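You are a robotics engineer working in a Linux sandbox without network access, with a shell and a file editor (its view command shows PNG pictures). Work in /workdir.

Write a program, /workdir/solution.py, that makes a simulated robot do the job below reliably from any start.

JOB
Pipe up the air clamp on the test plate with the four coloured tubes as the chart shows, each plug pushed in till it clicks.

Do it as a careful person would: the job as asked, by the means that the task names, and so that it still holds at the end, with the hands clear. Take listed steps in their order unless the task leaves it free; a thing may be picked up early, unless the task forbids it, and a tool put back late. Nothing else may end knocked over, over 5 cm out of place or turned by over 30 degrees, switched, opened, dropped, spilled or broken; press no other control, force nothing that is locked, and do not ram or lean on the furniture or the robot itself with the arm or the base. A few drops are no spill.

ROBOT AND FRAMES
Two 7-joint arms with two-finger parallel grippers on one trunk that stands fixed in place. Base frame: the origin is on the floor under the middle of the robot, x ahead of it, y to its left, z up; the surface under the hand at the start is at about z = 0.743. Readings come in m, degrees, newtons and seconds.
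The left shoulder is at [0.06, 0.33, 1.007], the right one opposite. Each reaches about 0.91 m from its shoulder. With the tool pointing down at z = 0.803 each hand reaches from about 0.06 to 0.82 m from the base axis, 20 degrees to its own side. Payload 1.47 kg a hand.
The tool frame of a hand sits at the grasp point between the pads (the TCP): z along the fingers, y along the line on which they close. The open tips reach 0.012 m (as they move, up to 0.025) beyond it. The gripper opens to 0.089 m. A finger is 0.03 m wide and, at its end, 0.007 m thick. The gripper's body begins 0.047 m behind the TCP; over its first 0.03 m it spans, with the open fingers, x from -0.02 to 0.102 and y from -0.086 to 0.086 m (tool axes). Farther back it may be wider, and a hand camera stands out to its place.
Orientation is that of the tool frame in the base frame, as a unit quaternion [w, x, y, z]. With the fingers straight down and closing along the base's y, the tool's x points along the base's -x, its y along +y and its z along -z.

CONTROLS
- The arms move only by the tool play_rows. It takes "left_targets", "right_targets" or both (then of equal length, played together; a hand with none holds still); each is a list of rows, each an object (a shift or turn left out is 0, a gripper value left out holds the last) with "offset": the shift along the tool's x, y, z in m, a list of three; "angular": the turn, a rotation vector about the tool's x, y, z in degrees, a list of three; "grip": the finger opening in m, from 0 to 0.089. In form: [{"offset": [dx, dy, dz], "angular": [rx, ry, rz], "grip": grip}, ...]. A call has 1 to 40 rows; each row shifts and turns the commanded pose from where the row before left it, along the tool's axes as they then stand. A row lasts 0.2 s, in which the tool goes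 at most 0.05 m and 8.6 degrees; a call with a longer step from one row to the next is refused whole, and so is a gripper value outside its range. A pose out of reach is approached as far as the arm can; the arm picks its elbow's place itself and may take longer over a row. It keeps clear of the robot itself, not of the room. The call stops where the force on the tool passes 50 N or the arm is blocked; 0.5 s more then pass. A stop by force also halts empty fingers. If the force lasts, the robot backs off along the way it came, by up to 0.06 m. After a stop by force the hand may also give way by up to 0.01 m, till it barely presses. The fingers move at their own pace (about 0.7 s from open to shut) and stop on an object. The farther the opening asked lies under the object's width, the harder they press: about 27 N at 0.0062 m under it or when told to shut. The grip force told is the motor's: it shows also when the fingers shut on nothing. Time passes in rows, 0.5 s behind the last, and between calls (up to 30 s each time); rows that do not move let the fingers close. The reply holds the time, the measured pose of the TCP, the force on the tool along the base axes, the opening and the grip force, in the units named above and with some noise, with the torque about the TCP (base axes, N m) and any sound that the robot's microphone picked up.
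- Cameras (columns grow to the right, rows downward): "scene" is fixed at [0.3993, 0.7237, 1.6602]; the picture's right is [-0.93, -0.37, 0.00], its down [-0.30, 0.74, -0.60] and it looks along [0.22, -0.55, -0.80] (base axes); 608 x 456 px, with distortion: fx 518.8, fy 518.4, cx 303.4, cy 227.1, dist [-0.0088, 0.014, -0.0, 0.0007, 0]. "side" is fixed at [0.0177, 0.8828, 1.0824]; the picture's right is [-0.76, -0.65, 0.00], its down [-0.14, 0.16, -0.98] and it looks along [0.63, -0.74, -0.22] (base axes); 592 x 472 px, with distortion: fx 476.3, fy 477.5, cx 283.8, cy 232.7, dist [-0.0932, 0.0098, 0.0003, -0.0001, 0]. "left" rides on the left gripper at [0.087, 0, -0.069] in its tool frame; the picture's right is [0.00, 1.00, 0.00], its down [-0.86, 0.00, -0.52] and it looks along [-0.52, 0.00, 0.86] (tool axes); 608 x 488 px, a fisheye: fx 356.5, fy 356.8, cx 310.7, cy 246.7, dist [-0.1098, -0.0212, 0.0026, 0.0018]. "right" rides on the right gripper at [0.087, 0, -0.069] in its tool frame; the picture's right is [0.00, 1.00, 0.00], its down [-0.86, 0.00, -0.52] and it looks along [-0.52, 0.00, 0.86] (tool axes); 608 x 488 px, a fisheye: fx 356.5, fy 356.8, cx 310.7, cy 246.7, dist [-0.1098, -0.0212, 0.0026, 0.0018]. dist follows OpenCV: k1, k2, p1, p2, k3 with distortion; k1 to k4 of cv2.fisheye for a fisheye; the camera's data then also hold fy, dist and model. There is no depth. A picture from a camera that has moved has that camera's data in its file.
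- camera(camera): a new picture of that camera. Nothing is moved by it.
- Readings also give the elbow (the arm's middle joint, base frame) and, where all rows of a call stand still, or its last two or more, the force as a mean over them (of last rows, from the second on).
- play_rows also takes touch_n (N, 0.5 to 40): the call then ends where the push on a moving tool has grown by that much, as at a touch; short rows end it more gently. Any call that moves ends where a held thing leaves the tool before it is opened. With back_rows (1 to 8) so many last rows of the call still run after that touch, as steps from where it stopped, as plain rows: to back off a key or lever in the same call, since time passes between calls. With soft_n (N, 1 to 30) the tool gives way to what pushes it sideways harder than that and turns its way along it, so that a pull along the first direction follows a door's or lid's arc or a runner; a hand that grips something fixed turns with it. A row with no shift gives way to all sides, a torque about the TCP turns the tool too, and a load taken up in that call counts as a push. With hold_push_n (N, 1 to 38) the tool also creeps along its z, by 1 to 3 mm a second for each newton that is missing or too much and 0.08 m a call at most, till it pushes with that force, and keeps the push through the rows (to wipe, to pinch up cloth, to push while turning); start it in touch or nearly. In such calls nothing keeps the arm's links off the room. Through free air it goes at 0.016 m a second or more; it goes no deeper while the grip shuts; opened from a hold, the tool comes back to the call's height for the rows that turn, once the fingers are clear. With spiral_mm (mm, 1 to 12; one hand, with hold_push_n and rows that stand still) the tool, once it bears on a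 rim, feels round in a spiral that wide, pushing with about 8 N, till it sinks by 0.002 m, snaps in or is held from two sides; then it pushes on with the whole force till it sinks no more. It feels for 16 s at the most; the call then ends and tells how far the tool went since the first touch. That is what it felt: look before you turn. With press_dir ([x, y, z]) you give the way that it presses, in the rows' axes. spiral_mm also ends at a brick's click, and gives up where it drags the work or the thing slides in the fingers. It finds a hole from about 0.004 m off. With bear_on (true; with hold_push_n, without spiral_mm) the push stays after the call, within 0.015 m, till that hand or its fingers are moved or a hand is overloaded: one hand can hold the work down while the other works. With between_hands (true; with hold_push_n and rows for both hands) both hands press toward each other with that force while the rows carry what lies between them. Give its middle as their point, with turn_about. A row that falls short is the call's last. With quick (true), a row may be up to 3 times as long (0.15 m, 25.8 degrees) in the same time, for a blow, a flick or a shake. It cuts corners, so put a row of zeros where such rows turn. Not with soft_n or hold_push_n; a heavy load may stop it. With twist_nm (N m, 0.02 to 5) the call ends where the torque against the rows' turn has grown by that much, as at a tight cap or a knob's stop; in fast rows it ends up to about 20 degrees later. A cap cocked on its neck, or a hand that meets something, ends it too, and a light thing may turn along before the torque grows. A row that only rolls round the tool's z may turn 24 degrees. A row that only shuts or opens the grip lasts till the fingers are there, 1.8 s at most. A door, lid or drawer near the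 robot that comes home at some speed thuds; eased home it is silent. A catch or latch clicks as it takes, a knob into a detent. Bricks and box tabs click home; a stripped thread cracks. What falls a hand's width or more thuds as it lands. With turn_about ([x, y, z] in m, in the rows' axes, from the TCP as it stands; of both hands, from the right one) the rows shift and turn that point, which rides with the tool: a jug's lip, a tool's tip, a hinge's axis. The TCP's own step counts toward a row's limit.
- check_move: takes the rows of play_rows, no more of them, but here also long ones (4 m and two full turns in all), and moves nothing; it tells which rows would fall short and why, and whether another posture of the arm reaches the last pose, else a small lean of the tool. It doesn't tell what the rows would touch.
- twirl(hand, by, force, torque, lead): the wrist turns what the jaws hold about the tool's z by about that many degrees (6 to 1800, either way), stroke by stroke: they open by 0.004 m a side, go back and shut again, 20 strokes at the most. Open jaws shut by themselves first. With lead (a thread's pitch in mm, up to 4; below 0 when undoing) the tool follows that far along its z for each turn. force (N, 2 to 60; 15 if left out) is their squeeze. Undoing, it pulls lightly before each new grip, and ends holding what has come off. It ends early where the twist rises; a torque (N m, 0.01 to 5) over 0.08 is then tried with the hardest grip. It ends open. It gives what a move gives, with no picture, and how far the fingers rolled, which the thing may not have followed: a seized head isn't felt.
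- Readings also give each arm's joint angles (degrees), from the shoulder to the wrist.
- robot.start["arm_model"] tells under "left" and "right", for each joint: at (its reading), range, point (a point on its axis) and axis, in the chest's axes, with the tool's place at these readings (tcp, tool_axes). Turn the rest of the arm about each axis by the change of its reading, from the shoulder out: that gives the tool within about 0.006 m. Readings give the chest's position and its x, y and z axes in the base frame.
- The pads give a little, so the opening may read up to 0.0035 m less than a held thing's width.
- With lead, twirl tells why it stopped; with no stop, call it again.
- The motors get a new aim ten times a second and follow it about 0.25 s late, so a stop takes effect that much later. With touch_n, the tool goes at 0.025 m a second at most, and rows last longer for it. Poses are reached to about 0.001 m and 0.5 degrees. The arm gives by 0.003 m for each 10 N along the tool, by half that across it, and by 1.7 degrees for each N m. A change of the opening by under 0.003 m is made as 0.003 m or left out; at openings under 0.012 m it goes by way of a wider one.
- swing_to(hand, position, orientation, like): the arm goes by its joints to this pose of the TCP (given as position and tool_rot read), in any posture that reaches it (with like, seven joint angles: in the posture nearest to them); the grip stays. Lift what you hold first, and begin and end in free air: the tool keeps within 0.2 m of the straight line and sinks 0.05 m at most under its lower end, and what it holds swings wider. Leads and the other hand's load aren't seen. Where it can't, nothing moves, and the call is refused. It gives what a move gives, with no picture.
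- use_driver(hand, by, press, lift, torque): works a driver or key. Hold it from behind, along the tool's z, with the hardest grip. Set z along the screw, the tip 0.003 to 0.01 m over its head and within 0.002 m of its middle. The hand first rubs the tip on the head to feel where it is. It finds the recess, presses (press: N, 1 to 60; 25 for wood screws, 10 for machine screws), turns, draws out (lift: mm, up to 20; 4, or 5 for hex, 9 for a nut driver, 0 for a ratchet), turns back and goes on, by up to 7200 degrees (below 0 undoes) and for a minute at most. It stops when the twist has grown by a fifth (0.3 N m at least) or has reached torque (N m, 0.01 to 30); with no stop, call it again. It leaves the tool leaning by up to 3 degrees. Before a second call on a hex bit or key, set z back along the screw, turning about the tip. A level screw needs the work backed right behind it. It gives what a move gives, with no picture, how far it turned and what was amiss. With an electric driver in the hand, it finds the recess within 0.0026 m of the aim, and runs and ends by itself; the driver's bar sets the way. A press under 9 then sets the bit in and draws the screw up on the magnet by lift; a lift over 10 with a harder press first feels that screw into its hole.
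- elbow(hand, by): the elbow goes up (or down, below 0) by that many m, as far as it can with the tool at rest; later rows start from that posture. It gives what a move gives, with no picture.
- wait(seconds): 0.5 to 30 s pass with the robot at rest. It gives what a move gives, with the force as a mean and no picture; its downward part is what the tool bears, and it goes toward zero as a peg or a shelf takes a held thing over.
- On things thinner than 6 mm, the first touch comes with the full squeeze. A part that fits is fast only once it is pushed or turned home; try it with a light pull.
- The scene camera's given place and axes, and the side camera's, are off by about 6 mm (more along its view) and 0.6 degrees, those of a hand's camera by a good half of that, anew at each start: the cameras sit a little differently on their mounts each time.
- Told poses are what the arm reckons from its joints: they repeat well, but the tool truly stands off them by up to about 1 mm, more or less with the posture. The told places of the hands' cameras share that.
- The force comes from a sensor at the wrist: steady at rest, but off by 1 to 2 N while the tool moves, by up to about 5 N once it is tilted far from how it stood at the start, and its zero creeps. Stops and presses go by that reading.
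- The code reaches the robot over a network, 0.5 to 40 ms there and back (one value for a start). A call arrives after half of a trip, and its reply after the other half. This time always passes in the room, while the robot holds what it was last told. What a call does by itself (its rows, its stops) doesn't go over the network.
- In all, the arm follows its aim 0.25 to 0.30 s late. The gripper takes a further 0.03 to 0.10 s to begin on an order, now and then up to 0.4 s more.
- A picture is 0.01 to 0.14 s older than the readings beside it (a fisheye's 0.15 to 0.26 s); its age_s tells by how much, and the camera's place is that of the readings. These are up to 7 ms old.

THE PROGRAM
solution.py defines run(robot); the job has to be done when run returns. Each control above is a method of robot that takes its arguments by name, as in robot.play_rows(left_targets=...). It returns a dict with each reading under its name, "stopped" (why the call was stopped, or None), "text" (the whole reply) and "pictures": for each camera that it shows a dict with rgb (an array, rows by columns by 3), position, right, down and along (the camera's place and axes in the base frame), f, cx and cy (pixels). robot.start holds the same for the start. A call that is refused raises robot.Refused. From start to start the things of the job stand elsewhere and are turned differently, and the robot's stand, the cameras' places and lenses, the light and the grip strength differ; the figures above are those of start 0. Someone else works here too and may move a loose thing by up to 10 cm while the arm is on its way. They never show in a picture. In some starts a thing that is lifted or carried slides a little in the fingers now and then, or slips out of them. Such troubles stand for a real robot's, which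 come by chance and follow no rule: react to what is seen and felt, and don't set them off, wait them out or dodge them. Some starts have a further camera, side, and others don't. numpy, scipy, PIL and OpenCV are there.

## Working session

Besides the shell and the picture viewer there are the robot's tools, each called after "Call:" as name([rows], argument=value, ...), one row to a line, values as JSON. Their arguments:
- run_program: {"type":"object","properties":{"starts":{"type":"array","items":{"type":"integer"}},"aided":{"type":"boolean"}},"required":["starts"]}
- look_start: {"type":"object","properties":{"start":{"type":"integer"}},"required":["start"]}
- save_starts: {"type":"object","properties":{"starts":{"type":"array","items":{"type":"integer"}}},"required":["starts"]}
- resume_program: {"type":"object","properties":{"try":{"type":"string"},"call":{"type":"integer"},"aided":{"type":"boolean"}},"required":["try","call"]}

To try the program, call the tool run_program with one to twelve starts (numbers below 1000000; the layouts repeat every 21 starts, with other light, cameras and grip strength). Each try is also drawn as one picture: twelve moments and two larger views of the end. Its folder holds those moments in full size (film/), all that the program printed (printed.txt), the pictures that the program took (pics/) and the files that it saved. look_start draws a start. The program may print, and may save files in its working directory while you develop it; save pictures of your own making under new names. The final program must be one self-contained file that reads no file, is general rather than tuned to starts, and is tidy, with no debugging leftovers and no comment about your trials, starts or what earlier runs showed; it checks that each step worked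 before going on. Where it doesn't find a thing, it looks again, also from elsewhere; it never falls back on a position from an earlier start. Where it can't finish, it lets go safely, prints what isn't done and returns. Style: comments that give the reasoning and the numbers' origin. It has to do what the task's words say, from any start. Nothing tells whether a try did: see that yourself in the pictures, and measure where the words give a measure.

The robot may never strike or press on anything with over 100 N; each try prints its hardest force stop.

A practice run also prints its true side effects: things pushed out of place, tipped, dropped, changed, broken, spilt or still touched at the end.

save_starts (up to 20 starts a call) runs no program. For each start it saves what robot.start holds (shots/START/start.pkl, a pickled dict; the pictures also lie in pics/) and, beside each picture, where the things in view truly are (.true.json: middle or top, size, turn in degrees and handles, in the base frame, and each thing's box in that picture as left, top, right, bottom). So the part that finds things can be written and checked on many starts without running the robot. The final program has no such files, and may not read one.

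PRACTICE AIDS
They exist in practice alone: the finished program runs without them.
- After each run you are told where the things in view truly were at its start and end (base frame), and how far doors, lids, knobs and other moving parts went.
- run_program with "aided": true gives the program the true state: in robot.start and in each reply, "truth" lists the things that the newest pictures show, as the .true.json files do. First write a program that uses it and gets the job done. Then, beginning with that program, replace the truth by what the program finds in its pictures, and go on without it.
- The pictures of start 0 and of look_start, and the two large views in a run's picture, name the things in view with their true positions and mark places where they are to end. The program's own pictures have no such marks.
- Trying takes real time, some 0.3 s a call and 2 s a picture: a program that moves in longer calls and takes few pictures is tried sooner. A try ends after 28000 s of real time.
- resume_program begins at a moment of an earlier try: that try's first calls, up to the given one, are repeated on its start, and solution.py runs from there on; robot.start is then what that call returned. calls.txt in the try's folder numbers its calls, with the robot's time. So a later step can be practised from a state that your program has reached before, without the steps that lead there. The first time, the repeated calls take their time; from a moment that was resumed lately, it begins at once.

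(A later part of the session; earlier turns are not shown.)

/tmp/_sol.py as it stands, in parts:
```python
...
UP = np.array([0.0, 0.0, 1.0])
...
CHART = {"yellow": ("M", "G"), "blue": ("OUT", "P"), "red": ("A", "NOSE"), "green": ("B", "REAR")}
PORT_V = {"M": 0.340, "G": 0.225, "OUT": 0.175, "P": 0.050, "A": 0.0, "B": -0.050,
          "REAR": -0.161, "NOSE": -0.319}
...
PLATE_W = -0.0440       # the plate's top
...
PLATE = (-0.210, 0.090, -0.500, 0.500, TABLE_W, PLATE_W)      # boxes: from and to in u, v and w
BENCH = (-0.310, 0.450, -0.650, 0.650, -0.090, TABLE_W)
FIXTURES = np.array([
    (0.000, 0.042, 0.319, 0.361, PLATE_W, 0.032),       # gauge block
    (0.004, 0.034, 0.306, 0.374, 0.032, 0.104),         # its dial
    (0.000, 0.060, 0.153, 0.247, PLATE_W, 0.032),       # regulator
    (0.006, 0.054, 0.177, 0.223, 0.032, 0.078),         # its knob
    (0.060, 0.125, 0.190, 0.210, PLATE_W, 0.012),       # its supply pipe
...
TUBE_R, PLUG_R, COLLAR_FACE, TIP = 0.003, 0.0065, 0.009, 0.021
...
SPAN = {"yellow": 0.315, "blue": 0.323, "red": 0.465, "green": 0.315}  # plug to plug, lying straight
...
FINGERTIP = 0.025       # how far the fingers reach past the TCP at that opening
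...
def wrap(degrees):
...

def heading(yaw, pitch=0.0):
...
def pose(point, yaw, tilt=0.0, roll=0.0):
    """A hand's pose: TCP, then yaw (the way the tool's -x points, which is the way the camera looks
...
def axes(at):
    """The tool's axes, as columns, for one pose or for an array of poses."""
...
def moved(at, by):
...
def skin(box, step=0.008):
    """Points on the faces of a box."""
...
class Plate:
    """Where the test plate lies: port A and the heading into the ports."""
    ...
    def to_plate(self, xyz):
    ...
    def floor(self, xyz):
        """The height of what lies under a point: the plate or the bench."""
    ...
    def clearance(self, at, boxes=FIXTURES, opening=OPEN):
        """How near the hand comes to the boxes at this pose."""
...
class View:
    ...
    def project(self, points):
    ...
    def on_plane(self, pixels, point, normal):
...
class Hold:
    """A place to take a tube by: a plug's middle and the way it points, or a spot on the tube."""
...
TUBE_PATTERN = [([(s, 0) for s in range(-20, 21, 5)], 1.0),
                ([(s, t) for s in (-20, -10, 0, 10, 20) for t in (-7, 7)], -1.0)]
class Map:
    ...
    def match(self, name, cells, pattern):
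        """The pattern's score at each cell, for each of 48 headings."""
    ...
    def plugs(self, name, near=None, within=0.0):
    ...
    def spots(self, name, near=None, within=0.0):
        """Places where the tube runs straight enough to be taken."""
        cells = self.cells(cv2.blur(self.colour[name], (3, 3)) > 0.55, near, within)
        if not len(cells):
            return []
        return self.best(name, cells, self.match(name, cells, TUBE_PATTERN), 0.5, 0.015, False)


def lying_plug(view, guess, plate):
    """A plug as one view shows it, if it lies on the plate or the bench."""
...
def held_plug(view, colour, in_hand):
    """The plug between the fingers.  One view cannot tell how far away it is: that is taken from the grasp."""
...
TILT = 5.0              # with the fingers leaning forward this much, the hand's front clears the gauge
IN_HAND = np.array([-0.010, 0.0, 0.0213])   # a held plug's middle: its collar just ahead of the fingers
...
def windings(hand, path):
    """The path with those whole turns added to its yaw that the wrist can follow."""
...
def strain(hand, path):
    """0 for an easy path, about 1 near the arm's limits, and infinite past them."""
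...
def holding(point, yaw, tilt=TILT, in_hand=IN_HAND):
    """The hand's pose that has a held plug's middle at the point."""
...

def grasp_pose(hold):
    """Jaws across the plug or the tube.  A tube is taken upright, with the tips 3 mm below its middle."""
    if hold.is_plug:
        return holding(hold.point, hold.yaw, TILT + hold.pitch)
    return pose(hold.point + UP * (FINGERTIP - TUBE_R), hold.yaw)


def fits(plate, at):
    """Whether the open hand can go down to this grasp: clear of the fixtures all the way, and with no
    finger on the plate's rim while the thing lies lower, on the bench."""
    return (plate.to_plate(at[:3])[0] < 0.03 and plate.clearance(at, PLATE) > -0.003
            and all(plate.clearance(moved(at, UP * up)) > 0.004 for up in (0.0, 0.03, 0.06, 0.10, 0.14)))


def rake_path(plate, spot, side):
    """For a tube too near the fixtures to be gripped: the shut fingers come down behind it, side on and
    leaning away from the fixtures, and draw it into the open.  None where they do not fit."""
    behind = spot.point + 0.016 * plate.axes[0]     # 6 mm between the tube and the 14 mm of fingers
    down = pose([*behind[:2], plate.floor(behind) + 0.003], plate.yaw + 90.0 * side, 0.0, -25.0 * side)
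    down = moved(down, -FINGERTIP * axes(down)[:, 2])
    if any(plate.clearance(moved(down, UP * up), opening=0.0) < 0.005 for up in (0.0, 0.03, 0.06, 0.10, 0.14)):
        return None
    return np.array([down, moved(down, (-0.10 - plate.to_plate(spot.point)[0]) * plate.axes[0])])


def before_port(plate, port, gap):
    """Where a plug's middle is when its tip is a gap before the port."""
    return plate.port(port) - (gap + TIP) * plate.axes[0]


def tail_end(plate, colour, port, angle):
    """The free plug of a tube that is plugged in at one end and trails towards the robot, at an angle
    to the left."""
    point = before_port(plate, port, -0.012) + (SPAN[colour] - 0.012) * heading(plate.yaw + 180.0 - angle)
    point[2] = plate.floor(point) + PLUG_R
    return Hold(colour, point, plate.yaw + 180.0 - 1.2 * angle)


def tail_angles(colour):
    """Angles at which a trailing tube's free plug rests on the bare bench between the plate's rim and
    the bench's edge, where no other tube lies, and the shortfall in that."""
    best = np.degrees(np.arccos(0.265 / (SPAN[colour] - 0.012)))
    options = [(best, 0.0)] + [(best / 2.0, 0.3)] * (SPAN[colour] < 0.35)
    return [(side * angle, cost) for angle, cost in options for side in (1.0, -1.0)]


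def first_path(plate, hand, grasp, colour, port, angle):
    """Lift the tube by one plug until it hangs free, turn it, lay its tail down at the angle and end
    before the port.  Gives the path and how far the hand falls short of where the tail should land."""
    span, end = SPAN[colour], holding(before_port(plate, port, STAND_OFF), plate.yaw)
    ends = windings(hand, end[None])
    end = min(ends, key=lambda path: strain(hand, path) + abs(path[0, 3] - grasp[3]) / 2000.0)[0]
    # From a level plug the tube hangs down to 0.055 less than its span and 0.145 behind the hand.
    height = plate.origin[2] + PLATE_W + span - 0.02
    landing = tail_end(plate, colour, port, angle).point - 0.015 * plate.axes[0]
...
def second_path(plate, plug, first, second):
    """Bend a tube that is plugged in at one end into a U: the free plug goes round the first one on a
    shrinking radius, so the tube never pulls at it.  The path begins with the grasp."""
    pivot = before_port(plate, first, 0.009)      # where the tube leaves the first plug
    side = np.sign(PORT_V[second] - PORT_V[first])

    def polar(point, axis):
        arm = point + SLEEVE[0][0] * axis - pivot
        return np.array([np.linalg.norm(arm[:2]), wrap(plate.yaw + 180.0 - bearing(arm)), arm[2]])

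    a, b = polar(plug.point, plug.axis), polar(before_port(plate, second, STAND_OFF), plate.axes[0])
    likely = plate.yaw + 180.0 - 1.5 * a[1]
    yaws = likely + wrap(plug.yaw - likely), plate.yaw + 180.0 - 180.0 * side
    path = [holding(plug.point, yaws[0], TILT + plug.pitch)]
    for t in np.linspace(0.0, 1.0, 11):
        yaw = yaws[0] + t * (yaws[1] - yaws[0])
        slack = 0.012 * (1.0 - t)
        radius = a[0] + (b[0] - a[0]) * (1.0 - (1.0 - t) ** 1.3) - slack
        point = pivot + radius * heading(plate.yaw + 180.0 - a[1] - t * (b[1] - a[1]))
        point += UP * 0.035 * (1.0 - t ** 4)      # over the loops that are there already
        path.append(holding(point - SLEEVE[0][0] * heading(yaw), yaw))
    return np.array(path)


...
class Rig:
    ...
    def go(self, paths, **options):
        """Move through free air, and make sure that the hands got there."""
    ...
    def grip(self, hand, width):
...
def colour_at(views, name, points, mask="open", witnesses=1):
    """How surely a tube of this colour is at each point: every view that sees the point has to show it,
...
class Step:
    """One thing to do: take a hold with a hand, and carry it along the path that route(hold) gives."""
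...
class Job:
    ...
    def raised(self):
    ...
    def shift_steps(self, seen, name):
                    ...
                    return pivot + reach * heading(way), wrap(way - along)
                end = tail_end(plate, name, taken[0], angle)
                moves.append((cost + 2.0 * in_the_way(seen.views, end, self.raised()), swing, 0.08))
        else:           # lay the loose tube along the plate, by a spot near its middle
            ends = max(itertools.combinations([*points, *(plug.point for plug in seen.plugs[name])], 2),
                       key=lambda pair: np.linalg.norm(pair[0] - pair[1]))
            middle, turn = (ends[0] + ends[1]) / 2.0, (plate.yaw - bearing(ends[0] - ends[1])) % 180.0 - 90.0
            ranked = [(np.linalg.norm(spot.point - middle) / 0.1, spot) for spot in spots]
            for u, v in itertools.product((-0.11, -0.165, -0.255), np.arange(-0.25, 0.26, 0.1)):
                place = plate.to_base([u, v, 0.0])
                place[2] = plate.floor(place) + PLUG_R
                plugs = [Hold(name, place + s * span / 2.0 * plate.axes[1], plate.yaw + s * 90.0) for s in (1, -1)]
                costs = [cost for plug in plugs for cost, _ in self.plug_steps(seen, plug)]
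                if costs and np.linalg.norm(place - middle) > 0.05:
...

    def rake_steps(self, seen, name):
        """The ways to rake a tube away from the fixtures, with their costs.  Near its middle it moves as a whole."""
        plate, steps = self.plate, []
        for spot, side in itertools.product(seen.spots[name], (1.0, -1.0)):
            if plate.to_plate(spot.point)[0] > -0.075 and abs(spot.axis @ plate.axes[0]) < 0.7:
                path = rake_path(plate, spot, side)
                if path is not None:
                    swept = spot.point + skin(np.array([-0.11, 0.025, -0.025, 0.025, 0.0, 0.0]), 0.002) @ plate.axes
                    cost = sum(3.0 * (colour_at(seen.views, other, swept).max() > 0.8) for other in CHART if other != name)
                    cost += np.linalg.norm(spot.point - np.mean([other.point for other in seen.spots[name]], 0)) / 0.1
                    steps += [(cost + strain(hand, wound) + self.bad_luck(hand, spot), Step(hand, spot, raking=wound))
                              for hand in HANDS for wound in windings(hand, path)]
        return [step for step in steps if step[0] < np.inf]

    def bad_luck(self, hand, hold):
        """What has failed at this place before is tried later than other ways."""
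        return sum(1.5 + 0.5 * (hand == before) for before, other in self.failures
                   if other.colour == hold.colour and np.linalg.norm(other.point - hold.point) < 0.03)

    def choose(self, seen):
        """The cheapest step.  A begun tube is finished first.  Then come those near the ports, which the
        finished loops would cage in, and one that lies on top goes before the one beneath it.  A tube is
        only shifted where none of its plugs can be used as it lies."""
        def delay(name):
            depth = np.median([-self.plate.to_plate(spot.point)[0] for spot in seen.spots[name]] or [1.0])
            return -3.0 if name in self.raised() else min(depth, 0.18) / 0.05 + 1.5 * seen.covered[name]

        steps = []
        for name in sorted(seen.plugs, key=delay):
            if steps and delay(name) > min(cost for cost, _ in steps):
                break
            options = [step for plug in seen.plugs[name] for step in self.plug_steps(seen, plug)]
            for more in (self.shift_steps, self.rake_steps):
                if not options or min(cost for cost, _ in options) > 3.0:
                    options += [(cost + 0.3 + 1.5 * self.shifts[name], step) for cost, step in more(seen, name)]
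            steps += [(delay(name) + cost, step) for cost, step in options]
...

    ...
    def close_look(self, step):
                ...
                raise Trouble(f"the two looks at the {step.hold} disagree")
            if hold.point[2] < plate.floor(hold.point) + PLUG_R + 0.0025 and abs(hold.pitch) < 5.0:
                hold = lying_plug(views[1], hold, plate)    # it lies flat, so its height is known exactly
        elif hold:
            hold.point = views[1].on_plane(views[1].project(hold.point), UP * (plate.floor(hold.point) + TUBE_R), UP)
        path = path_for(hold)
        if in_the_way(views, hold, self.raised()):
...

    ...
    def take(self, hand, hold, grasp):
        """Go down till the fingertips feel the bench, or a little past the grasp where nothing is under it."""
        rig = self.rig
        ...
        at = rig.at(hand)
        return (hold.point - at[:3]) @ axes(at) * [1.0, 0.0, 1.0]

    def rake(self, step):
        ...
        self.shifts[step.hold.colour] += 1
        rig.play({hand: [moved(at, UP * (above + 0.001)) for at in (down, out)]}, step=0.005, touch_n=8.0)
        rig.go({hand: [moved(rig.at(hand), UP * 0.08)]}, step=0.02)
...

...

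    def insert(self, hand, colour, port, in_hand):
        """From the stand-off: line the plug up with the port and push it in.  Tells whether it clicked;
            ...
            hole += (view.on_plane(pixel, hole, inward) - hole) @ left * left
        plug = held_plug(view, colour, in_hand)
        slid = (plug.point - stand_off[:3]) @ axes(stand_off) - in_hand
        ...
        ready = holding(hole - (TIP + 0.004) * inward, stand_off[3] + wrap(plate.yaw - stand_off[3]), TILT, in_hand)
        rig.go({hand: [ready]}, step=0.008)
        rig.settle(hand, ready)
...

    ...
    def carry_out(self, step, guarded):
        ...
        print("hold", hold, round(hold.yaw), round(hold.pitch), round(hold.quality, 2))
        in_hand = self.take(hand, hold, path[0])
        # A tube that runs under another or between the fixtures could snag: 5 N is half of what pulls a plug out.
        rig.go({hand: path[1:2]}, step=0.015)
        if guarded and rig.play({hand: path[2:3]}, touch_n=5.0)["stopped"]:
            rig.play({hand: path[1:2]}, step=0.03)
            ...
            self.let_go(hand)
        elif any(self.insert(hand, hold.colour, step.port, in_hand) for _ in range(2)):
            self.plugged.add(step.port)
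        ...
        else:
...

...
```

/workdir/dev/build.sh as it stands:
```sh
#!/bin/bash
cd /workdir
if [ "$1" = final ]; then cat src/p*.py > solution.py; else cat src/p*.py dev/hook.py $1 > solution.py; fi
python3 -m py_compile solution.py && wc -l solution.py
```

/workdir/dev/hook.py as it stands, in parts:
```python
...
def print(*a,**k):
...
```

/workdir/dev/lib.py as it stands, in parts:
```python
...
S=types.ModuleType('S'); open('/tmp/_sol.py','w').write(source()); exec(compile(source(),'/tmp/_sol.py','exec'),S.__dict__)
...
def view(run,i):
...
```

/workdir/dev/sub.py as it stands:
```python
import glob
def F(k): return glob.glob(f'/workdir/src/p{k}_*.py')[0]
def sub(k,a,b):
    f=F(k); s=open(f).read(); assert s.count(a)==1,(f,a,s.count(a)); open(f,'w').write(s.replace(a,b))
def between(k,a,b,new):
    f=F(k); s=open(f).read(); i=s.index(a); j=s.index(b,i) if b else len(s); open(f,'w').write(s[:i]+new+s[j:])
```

View /workdir/start0/pics/000_scene.png

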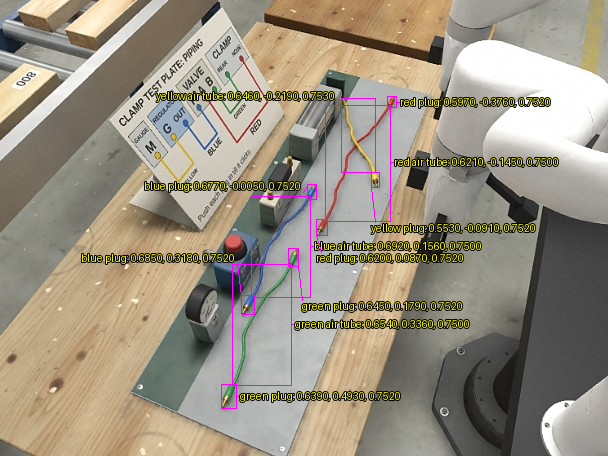

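```bash
cd /workdir/dev; cat > /tmp/a.py <<'E'
from lib import *
pl=S.Plate([0.66,0,0.79],0)
for port in S.PORT_V:
    print(port,[round(1000*pl.clearance(S.holding(S.before_port(pl,port,-0.012),0,t),S.FIXTURES[[1,3,6]] ),1) for t in (-3,-1,0,1,3,5,10)],
     [round(1000*pl.clearance(S.holding(S.before_port(pl,port,-0.012),0,t)),1) for t in (-3,-1,0,1,3,5,10)])
E
python3 /tmp/a.py 2>&1 || PYTHONPATH=. python3 /tmp/a.py; grep -h "^port\|^hold" ../runs/018_start*/dbg.txt | awk '/^port/{print}' | cut -c1-170 | head -60
```

```text
Traceback (most recent call last):
  File "/tmp/a.py", line 1, in <module>
    from lib import *
ModuleNotFoundError: No module named 'lib'
port A [314.728  404.5578] [ 0. -0.  0.] [-0.1  0.1 -0.1] -1.0 0.94 [ 0.0008  0.     -0.0006]
port NOSE [312.4614 404.3177] [-0.      0.0005  0.    ] [0.2 0.2 0.3] -3.8 0.89 [-0.0003  0.     -0.0004]
port OUT [317.4169 416.8096] [-0.  0.  0.] [-0.1  0.1 -0. ] -2.2 0.82 [-0.0001  0.     -0.0007]
port P [315.4719 405.7397] [ 0. -0.  0.] [-0.1  0.1 -0. ] -2.3 0.9 [ 0.0008  0.     -0.0006]
port G [318.3546 413.2264] [ 0.     -0.0002  0.    ] [-0.2  0.4 -0.3] -2.5 0.84 [-0.0001 -0.     -0.0005]
port M [316.7289 417.6983] [ 0.     -0.0003  0.    ] [-0.4  0.5 -0.6] -4.1 0.86 [-0.0001 -0.     -0.0024]
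port B [313.5876 404.5997] [-0.      0.0002  0.    ] [-0.   0.   0.1] -2.9 0.9 [ 0.0001  0.     -0.0007]
port REAR [314.7233 405.4071] [-0.      0.0005  0.    ] [0.1 0.2 0.2] -0.1 0.93 [0.0008 0.     0.0002]
port B [314.045  412.7833] [0.     0.0003 0.    ] [0.1 0.1 0. ] -2.3 0.89 [-0.0002  0.     -0.0003]
port REAR [304.0191 407.2214] [0.     0.0001 0.    ] [-0.2  0.  -0.1] -1.0 0.91 [ 0.0004 -0.     -0.0017]
port P [313.8567 409.8306] [-0.     -0.0001  0.    ] [ 0.1  0.  -0. ] -1.5 0.9 [ 0.0004  0.     -0.0001]
port OUT [317.1505 404.6623] [-0. -0.  0.] [1.1 0.3 1.3] -11.7 0.79 [ 0.0002 -0.      0.0001]
port OUT [315.6601 408.4109] [0.     0.0002 0.    ] [ 0.1  0.1 -0.1] -1.2 0.81 [0.0006 0.     0.0003]
port NOSE [308.0346 400.7956] [0.     0.0005 0.    ] [-0.2 -0.1 -0. ] -1.3 0.9 [ 0.0002  0.     -0.    ]
port A [314.3707 411.7281] [0.     0.0008 0.    ] [-0.2  0.3 -0.2] 0.5 0.93 [0.     0.     0.0001]
port M [315.2164 404.9116] [-0.     -0.0004  0.    ] [-0.2  0.3 -0.3] -1.9 0.87 [ 0.0002 -0.     -0.0001]
port G [313.0182 410.0556] [-0.     -0.0001  0.    ] [-0.3  0.2 -0.5] -3.1 0.84 [-0.0005 -0.      0.0002]
port A [312.5892 395.2646] [0.     0.0001 0.    ] [0.2 0.  0.2] -0.4 0.94 [-0.0003 -0.     -0.    ]
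port NOSE [311.0222 401.3086] [-0.     -0.0001  0.    ] [ 0.1 -0.   0.2] -2.0 0.9 [0.0001 0.     0.0003]
port OUT [312.8849 404.7132] [-0.     -0.0001  0.    ] [-0.  -0.  -0.1] -0.6 0.86 [ 0.0004 -0.      0.    ]
port P [313.6978 400.6654] [-0.     -0.0001  0.    ] [ 0.9 -0.2  1. ] -11.7 0.87 [0.0004 0.     0.0001]
port P [314.2527 400.0453] [-0.     -0.0002  0.    ] [4.4 1.6 4.3] -15.1 0.61 [0.0004 0.     0.0001]
port P [311.5776 399.6377] [-0.     -0.0001  0.    ] [ 0.3 -0.   0.2] -0.9 0.91 [-0. -0.  0.]
port G [315.9034 402.4055] [-0.     -0.0003  0.    ] [-0.2  0.1 -0.3] -0.2 0.89 [ 0.0004 -0.     -0.0019]
port M [312.525  400.3883] [-0.     -0.0003  0.    ] [-0.   0.1 -0. ] -2.3 0.89 [-0.0002  0.     -0.0021]
port B [312.9752 400.8019] [-0.     -0.0001  0.    ] [-0.1  0.   0.1] -4.1 0.84 [-0.0002  0.      0.0001]
port REAR [313.1733 401.5316] [-0.     -0.0002  0.    ] [-0.2 -0.  -0.2] -3.2 0.9 [-0.0002 -0.      0.0005]
port OUT [319.6603 410.767 ] [-0.      0.0007  0.    ] [-0.   0.1  0.1] -2.6 0.89 [ 0.0001 -0.     -0.0003]
port P [318.5342 410.8043] [-0.      0.0004  0.    ] [0.  0.1 0.1] -3.6 0.94 [ 0.0004  0.     -0.0001]
port A [320.0528 408.9771] [-0.      0.0003  0.    ] [-0.3  0.2 -0.3] -0.0 0.93 [-0.0001 -0.     -0.0004]
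port NOSE [317.889  418.1609] [-0.      0.0006  0.    ] [-0.1  0.1 -0.1] -0.5 0.91 [ 0.0001  0.     -0.0003]
port B [319.5588 411.4139] [-0.      0.0002  0.    ] [-0.1  0.2  0.2] -3.2 0.89 [-0.      0.     -0.0002]
port REAR [315.6355 406.8808] [-0.      0.0003  0.    ] [0.3 0.  0.6] -4.9 0.89 [-0.0005 -0.     -0.0023]
port G [312.6225 401.8992] [-0.      0.0001  0.    ] [0.1 0.1 0. ] -1.1 0.91 [ 0.0001 -0.     -0.0003]
port M [309.6967 401.7529] [-0.      0.0001  0.    ] [0.3 0.1 0.1] -2.5 0.9 [-0.0001  0.     -0.0005]
port P [316.4689 404.9134] [-0.     -0.0007  0.    ] [-0.3  0.2 -0.2] 0.2 0.92 [ 0.0002  0.     -0.0008]
port OUT [317.3066 401.6826] [-0.     -0.0001  0.    ] [-0.1  0.2 -0.1] -1.3 0.84 [ 0.0005 -0.      0.0025]
port G [315.2266 403.5639] [0.     0.0001 0.    ] [-0.1  0.1 -0.2] -1.8 0.87 [-0.0005  0.     -0.0009]
port M [313.9909 403.8245] [0.     0.0002 0.    ] [-0.5  0.3 -0.5] -1.4 0.86 [ 0.0004 -0.     -0.0022]
port A [306.2557 399.9848] [-0.     -0.0003  0.    ] [-0.3  0.1 -0.3] -1.1 0.94 [-0.0001  0.     -0.0008]
port NOSE [307.6432 401.369 ] [-0.    -0.001  0.   ] [0.3 0.1 0.4] -2.6 0.91 [-0.0001  0.     -0.0012]
port B [303.3317 400.5587] [-0.     -0.0006  0.    ] [ 0.   0.1 -0. ] 4.1 0.94 [-0.0002  0.      0.0002]
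port REAR [305.581  400.1232] [-0.     -0.0004  0.    ] [-0.1  0.1 -0. ] -6.1 0.93 [0.0002 0.     0.0018]
port P [312.3488 407.235 ] [0.     0.0001 0.    ] [-0.1  0.  -0.2] -1.4 0.94 [ 0.0005 -0.     -0.0004]
port OUT [305.1821 410.1003] [-0.     -0.0004  0.    ] [0.4 0.1 0.4] -6.7 0.84 [-0.0006 -0.      0.0001]
port B [310.5859 404.5817] [0.     0.0002 0.    ] [ 0.2 -0.1  0.3] -5.7 0.89 [-0.0003 -0.     -0.0001]
port REAR [309.7991 405.0993] [0. 0. 0.] [-0.2 -0.   0. ] -1.5 0.91 [-0.0007  0.     -0.0021]
port G [308.6439 413.6369] [-0.     -0.0001  0.    ] [-0.4  0.  -0.7] -1.1 0.89 [ 0.0004 -0.      0.0002]
port M [305.4279 412.6533] [-0.     -0.0002  0.    ] [-0.3  0.1 -0.6] -2.9 0.9 [-0.0004 -0.     -0.0019]
port A [312.9844 405.4243] [-0.     -0.0002  0.    ] [-0.  -0.  -0.1] -0.7 0.94 [ 0.0003 -0.     -0.0004]Traceback (most recent call last):
  File "/tmp/a.py", line 1, in <module>
    from lib import *
  File "/workdir/dev/lib.py", line 1, in <module>
    import sys,glob,json,pickle,os,types,numpy as np,cv2
ModuleNotFoundError: No module named 'cv2'
```

```bash
cd /workdir/dev; cp /tmp/a.py a.py; python3 a.py
```

```text
M [np.float64(-6.1), np.float64(-2.7), np.float64(-1.0), np.float64(0.2), np.float64(2.5), np.float64(4.2), np.float64(6.6)] [np.float64(-6.1), np.float64(-2.7), np.float64(-1.0), np.float64(0.2), np.float64(1.5), np.float64(2.6), np.float64(2.4)]
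G [np.float64(-2.9), np.float64(-0.3), np.float64(1.0), np.float64(2.2), np.float64(4.5), np.float64(6.9), np.float64(11.3)] [np.float64(-2.9), np.float64(-0.5), np.float64(0.0), np.float64(0.5), np.float64(1.5), np.float64(2.6), np.float64(2.4)]
OUT [np.float64(-2.9), np.float64(-0.3), np.float64(1.0), np.float64(2.2), np.float64(4.5), np.float64(6.9), np.float64(11.3)] [np.float64(-2.9), np.float64(-0.5), np.float64(0.0), np.float64(0.5), np.float64(1.5), np.float64(2.6), np.float64(2.4)]
P [np.float64(-1.1), np.float64(1.0), np.float64(2.0), np.float64(2.6), np.float64(3.9), np.float64(5.0), np.float64(7.4)] [np.float64(-1.5), np.float64(-0.5), np.float64(0.0), np.float64(0.5), np.float64(1.5), np.float64(2.6), np.float64(2.4)]
A [np.float64(-1.1), np.float64(1.0), np.float64(2.0), np.float64(2.6), np.float64(3.9), np.float64(5.0), np.float64(7.4)] [np.float64(-1.5), np.float64(-0.5), np.float64(0.0), np.float64(0.5), np.float64(1.5), np.float64(2.6), np.float64(2.4)]
B [np.float64(-1.1), np.float64(1.0), np.float64(2.0), np.float64(2.6), np.float64(3.9), np.float64(5.0), np.float64(7.4)] [np.float64(-1.5), np.float64(-0.5), np.float64(0.0), np.float64(0.5), np.float64(1.5), np.float64(2.6), np.float64(2.4)]
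REAR [np.float64(33.0), np.float64(33.0), np.float64(33.1), np.float64(33.1), np.float64(33.3), np.float64(33.5), np.float64(34.5)] [np.float64(-1.5), np.float64(-0.5), np.float64(0.0), np.float64(0.5), np.float64(1.5), np.float64(2.6), np.float64(2.4)]
NOSE [np.float64(191.0), np.float64(191.0), np.float64(191.0), np.float64(191.0), np.float64(191.1), np.float64(191.1), np.float64(191.3)] [np.float64(-3.5), np.float64(-2.5), np.float64(-2.0), np.float64(-1.5), np.float64(-0.5), np.float64(0.6), np.float64(0.4)]
```

```bash
cd /workdir/dev; cp -r ../src ../dev/src_bak_018; cat > ed.py <<'E'
from sub import *
sub(1,"""BENCH = (-0.310""","""RIM = (*PLATE[:4], -0.090, PLATE_W - 0.003)                   # what fingers must miss when they go lower
BENCH = (-0.310""")
sub(4,"""        return self.best(name, cells, self.match(name, cells, TUBE_PATTERN), 0.5, 0.015, False)
""","""        spots = self.best(name, cells, self.match(name, cells, TUBE_PATTERN), 0.5, 0.015, False)
        for spot in spots:
            height = self.plate.floor(spot.point) + TUBE_R
            spot.point = self.view.on_plane(self.view.project(spot.point), UP * height, UP)
        return spots
""")
between(5,"def grasp_pose","def before_port",'''def grasp_pose(hold):
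    """Jaws across the plug or the tube.  A tube is taken upright, with the tips 3 mm below its middle.
    At a plug that droops over the bench's edge the fingers lean less, or their heels would stop them."""
    if hold.is_plug:
        return holding(hold.point, hold.yaw, hold.pitch + np.clip(TILT + hold.pitch / 2.0, 2.0, TILT))
    return pose(hold.point + UP * (FINGERTIP - TUBE_R), hold.yaw)


def fits(plate, at):
    """Whether the open hand can go down to this grasp: clear of the fixtures all the way, and with no
    finger on the plate's rim while the thing lies lower, on the bench."""
    return (plate.to_plate(at[:3])[0] < 0.03 and plate.clearance(at, RIM) > 0.0015
            and all(plate.clearance(moved(at, UP * up)) > 0.004 for up in (0.0, 0.03, 0.06, 0.10, 0.14)))


def rake_path(plate, hold, side, to):
    """For what lies too near the fixtures or the rim to be gripped: the shut fingers come down behind
    it, side on and leaning away, and draw it out till they are at u = to.  None where they do not fit."""
    slant = abs(np.tan(np.radians(hold.yaw - plate.yaw - 90.0)))
    # The fingers are 14 mm by 30 mm; 6 mm are left between them and the thing.
    behind = hold.point + (0.013 + (PLUG_R if hold.is_plug else TUBE_R) + 0.015 * slant) * plate.axes[0]
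    down = pose([*behind[:2], plate.origin[2] + PLATE_W + 0.003], plate.yaw + 90.0 * side, 0.0, -25.0 * side)
    down = moved(down, -FINGERTIP * axes(down)[:, 2])
    if any(plate.clearance(moved(down, UP * up), opening=0.0) < 0.005 for up in (0.0, 0.03, 0.06, 0.10, 0.14)):
        return None
    return np.array([down, moved(down, (to - plate.to_plate(behind)[0]) * plate.axes[0])])


''')
between(5,"def tail_end","def first_path",'''def tail_end(plate, colour, port, angle):
    """The free plug of a tube that is plugged in at one end and trails towards the robot, at an angle
    to the left.  The more it curves, the nearer its end stays."""
    reach = (SPAN[colour] - 0.012) * (1.0 - 0.1 * np.radians(angle) ** 2)
    point = before_port(plate, port, -0.012) + reach * heading(plate.yaw + 180.0 - angle)
    point[2] = plate.floor(point) + PLUG_R
    return Hold(colour, point, plate.yaw + 180.0 - 1.2 * angle)


def tail_angles(colour):
    """Angles at which a trailing tube's free plug rests on the bare bench between the plate's rim and
    the bench's edge, where no other tube lies, and the shortfall in that."""
    plate = Plate(np.zeros(3), 0.0)
    best = min(range(90), key=lambda angle: abs(tail_end(plate, colour, "A", angle).point[0] + 0.273))
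    options = [(best, 0.0)] + [(best / 2.0, 0.3)] * (SPAN[colour] < 0.35)
    return [(side * angle, cost) for angle, cost in options for side in (1.0, -1.0)]


''')
sub(5,"path = [holding(plug.point, yaws[0], TILT + plug.pitch)]","path = [pose(grasp_pose(plug)[:3], yaws[0], grasp_pose(plug)[4])]")
sub(8,"(-0.11, -0.165, -0.255)","(-0.11, -0.165, -0.265)")
between(8,"    def rake_steps","    def choose",'''    def rake_steps(self, seen, name):
        """The ways to rake a tube away from the fixtures, or a plug away from the rim, with their costs.
        Raked near its middle, a tube moves as a whole."""
        plate, steps = self.plate, []
        holds = [(spot, -0.11, np.linalg.norm(spot.point - np.mean([other.point for other in seen.spots[name]], 0)) / 0.1)
                 for spot in seen.spots[name] if plate.to_plate(spot.point)[0] > -0.075 and name not in self.raised()]
        holds += [(plug, -0.255, 1.0) for plug in seen.plugs[name] if -0.24 < plate.to_plate(plug.point)[0] < PLATE[0]]
        for (hold, to, cost), side in itertools.product(holds, (1.0, -1.0)):
            path = rake_path(plate, hold, side, to) if abs(hold.axis @ plate.axes[0]) < 0.6 else None
            if path is not None:
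                ahead = to - 0.01 - plate.to_plate(hold.point)[0]
                swept = hold.point + skin(np.array([ahead, 0.03, -0.025, 0.025, 0.0, 0.0]), 0.002) @ plate.axes
                cost += sum(3.0 * (colour_at(seen.views, other, swept).max() > 0.8) for other in CHART if other != name)
                steps += [(cost + strain(hand, wound) + self.bad_luck(hand, hold), Step(hand, hold, raking=wound))
                          for hand in HANDS for wound in windings(hand, path)]
        return [step for step in steps if step[0] < np.inf]

    def bad_luck(self, hand, hold):
        """What has failed at this place before is tried later than other ways."""
        return sum(2.0 + 0.5 * (hand == before) for before, other in self.failures
                   if other.colour == hold.colour and np.linalg.norm(other.point - hold.point) < 0.03)

    def caged(self, point, names):
        """Whether the point is within a finger's room of the loops that these tubes make when plugged in."""
        u, v, _ = self.plate.to_plate(point)
        ends = [sorted(PORT_V[port] for port in CHART[name]) for name in names]
        return u > -0.18 and any(low - 0.03 < v < high + 0.03 for low, high in ends)

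    def traps(self, seen, name):
        """How many loose tubes this one's loop would lie across and leave with no plug in the open."""
        return sum(any(self.caged(spot.point, [name]) for spot in seen.spots[other]) and not any(
            fits(self.plate, grasp_pose(plug)) and not self.caged(plug.point, [name, *self.raised()])
            for plug in seen.plugs[other]) for other in seen.plugs if other != name)

''')
sub(8,"""            return -3.0 if name in self.raised() else min(depth, 0.18) / 0.05 + 1.5 * seen.covered[name]
""","""            if name in self.raised():
                return -3.0
            return min(depth, 0.18) / 0.08 + 1.5 * seen.covered[name] + 1.5 * self.traps(seen, name)
""")
sub(8,"if not options or min(cost for cost, _ in options) > 3.0:","if not options or min(cost for cost, _ in options) > 2.4:")
sub(8,"""            if hold.point[2] < plate.floor(hold.point) + PLUG_R + 0.0025 and abs(hold.pitch) < 5.0:
                hold = lying_plug(views[1], hold, plate)    # it lies flat, so its height is known exactly
        elif hold:
            hold.point = views[1].on_plane(views[1].project(hold.point), UP * (plate.floor(hold.point) + TUBE_R), UP)
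""","""            if abs(hold.point[2] - plate.floor(hold.point) - PLUG_R) < 0.0025 and abs(hold.pitch) < 4.5:
                hold = lying_plug(views[1], hold, plate)    # it lies flat, so its height is known exactly
""")
sub(8,"""        return (hold.point - at[:3]) @ axes(at) * [1.0, 0.0, 1.0]
""","""        return (hold.point - at[:3]) @ axes(at) * [1.0, 0.0, 1.0], at[4] - hold.pitch
""")
sub(8,'''        """Go down till the fingertips feel the bench, or a little past the grasp where nothing is under it."""''',
'''        """Go down till the fingertips feel the bench, or to the grasp where nothing is under them, and grip.
        Gives the hold's place in the tool frame and how far the hand leans against it."""''')
sub(8,"def insert(self, hand, colour, port, in_hand):","def insert(self, hand, colour, port, in_hand, lean):")
between(8,"        plug = held_plug(view, colour, in_hand)","        rig.go({hand: [ready]}, step=0.008)",'''        # A plug that has not moved in the fingers is seen within 1 mm of its place and 2 +- 2 degrees
        # nose down.  More than that is a slide, which is allowed for, or mended by a new grasp.
        plug = held_plug(view, colour, in_hand)
        slid, turned = (plug.point - stand_off[:3]) @ axes(stand_off) - in_hand, stand_off[4] - plug.pitch - 2.0 - lean
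        print("port", port, pixel, (hole - plate.port(port)).round(4), (slid * 1000).round(1), round(turned, 1), round(plug.quality, 2), (in_hand - IN_HAND).round(4), round(lean, 1))
        if plug.quality < 0.65 or np.linalg.norm(slid) > 0.005 or not -4.0 - lean < turned < 15.0:
            print(f"  the {colour} plug has slid in the fingers")
            return False
        if np.linalg.norm(slid) > 0.0012 or abs(turned) > 5.0:
            in_hand, lean = in_hand + slid, max(lean + turned, 2.0)
        ready = holding(hole - (TIP + 0.004) * inward, stand_off[3] + wrap(plate.yaw - stand_off[3]), lean, in_hand)
''')
sub(8,"in_hand = self.take(hand, hold, path[0])","in_hand, lean = self.take(hand, hold, path[0])")
sub(8,"self.insert(hand, hold.colour, step.port, in_hand)","self.insert(hand, hold.colour, step.port, in_hand, lean)")
sub(8,"could snag: 5 N is half of what pulls a plug out.","could snag; a plug pulls out at 10 N or more.")
sub(8,"touch_n=5.0)","touch_n=8.0)")
E
python3 ed.py && ./build.sh && cat > a.py <<'E'
from lib import *
for c in S.CHART: print(c,S.tail_angles(c))
E
python3 a.py; python3 w1.py 018_start59 "[76,77]" M,G,OUT,P,B,REAR,A;  python3 w1.py 018_start59 "[36,37]" OUT,P,B,REAR
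```

```text
1467 solution.py
yellow [(27.0, 0.0), (-27.0, 0.0), (13.5, 0.3), (-13.5, 0.3)]
blue [(29.0, 0.0), (-29.0, 0.0), (14.5, 0.3), (-14.5, 0.3)]
red [(51.0, 0.0), (-51.0, 0.0)]
green [(27.0, 0.0), (-27.0, 0.0), (13.5, 0.3), (-13.5, 0.3)]
red 25 False
  tails [('A', 'NOSE', [(51.0, np.float64(1.1858424167585921)), (-51.0, np.float64(0.35020819772899814))]), ('NOSE', 'A', [])]
  shift [(np.float64(0.7), 'r'), (np.float64(0.9), 'r'), (np.float64(1.0), 'r')]
yellow 17 False
   yellow plug at [ 0.562 -0.25   0.752] [-0.1474 -0.1999 -0.0375] 282 0.82 fits True inway False []
   yellow plug at [0.492 0.054 0.746] [-0.2175  0.1038 -0.0435] 104 0.79 fits False inway False []
  tails [('M', 'G', [(27.0, np.float64(1.1895638274252498)), (-27.0, np.float64(0.7895638274252497)), (13.5, np.float64(1.4895638274252496)), (-13.5, np.float64(1.0895638274252497))]), ('G', 'M', [(27.0, np.float64(0.056303718039827116)), (-27.0, np.float64(0.45630371803982717)), (13.5, np.float64(0.3563037180398271)), (-13.5, np.float64(0.7563037180398271))])]
  shift [(np.float64(0.5), 'l'), (np.float64(0.5), 'r'), (np.float64(0.5), 'r')]
red 25 True
   red plug at [0.64  0.024 0.752] [-0.0701  0.0745 -0.0375] 72 0.75 fits True inway True []
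   red plug at [ 0.699 -0.425  0.752] [-0.0104 -0.3751 -0.0375] 300 0.74 fits False inway False []
  tails [('A', 'NOSE', [(51.0, np.float64(1.1858424167585921)), (-51.0, np.float64(0.35020819772899814))]), ('NOSE', 'A', [])]
  shift [(np.float64(1.5), 'r'), (np.float64(1.5), 'r'), (np.float64(1.5), 'r')]
```

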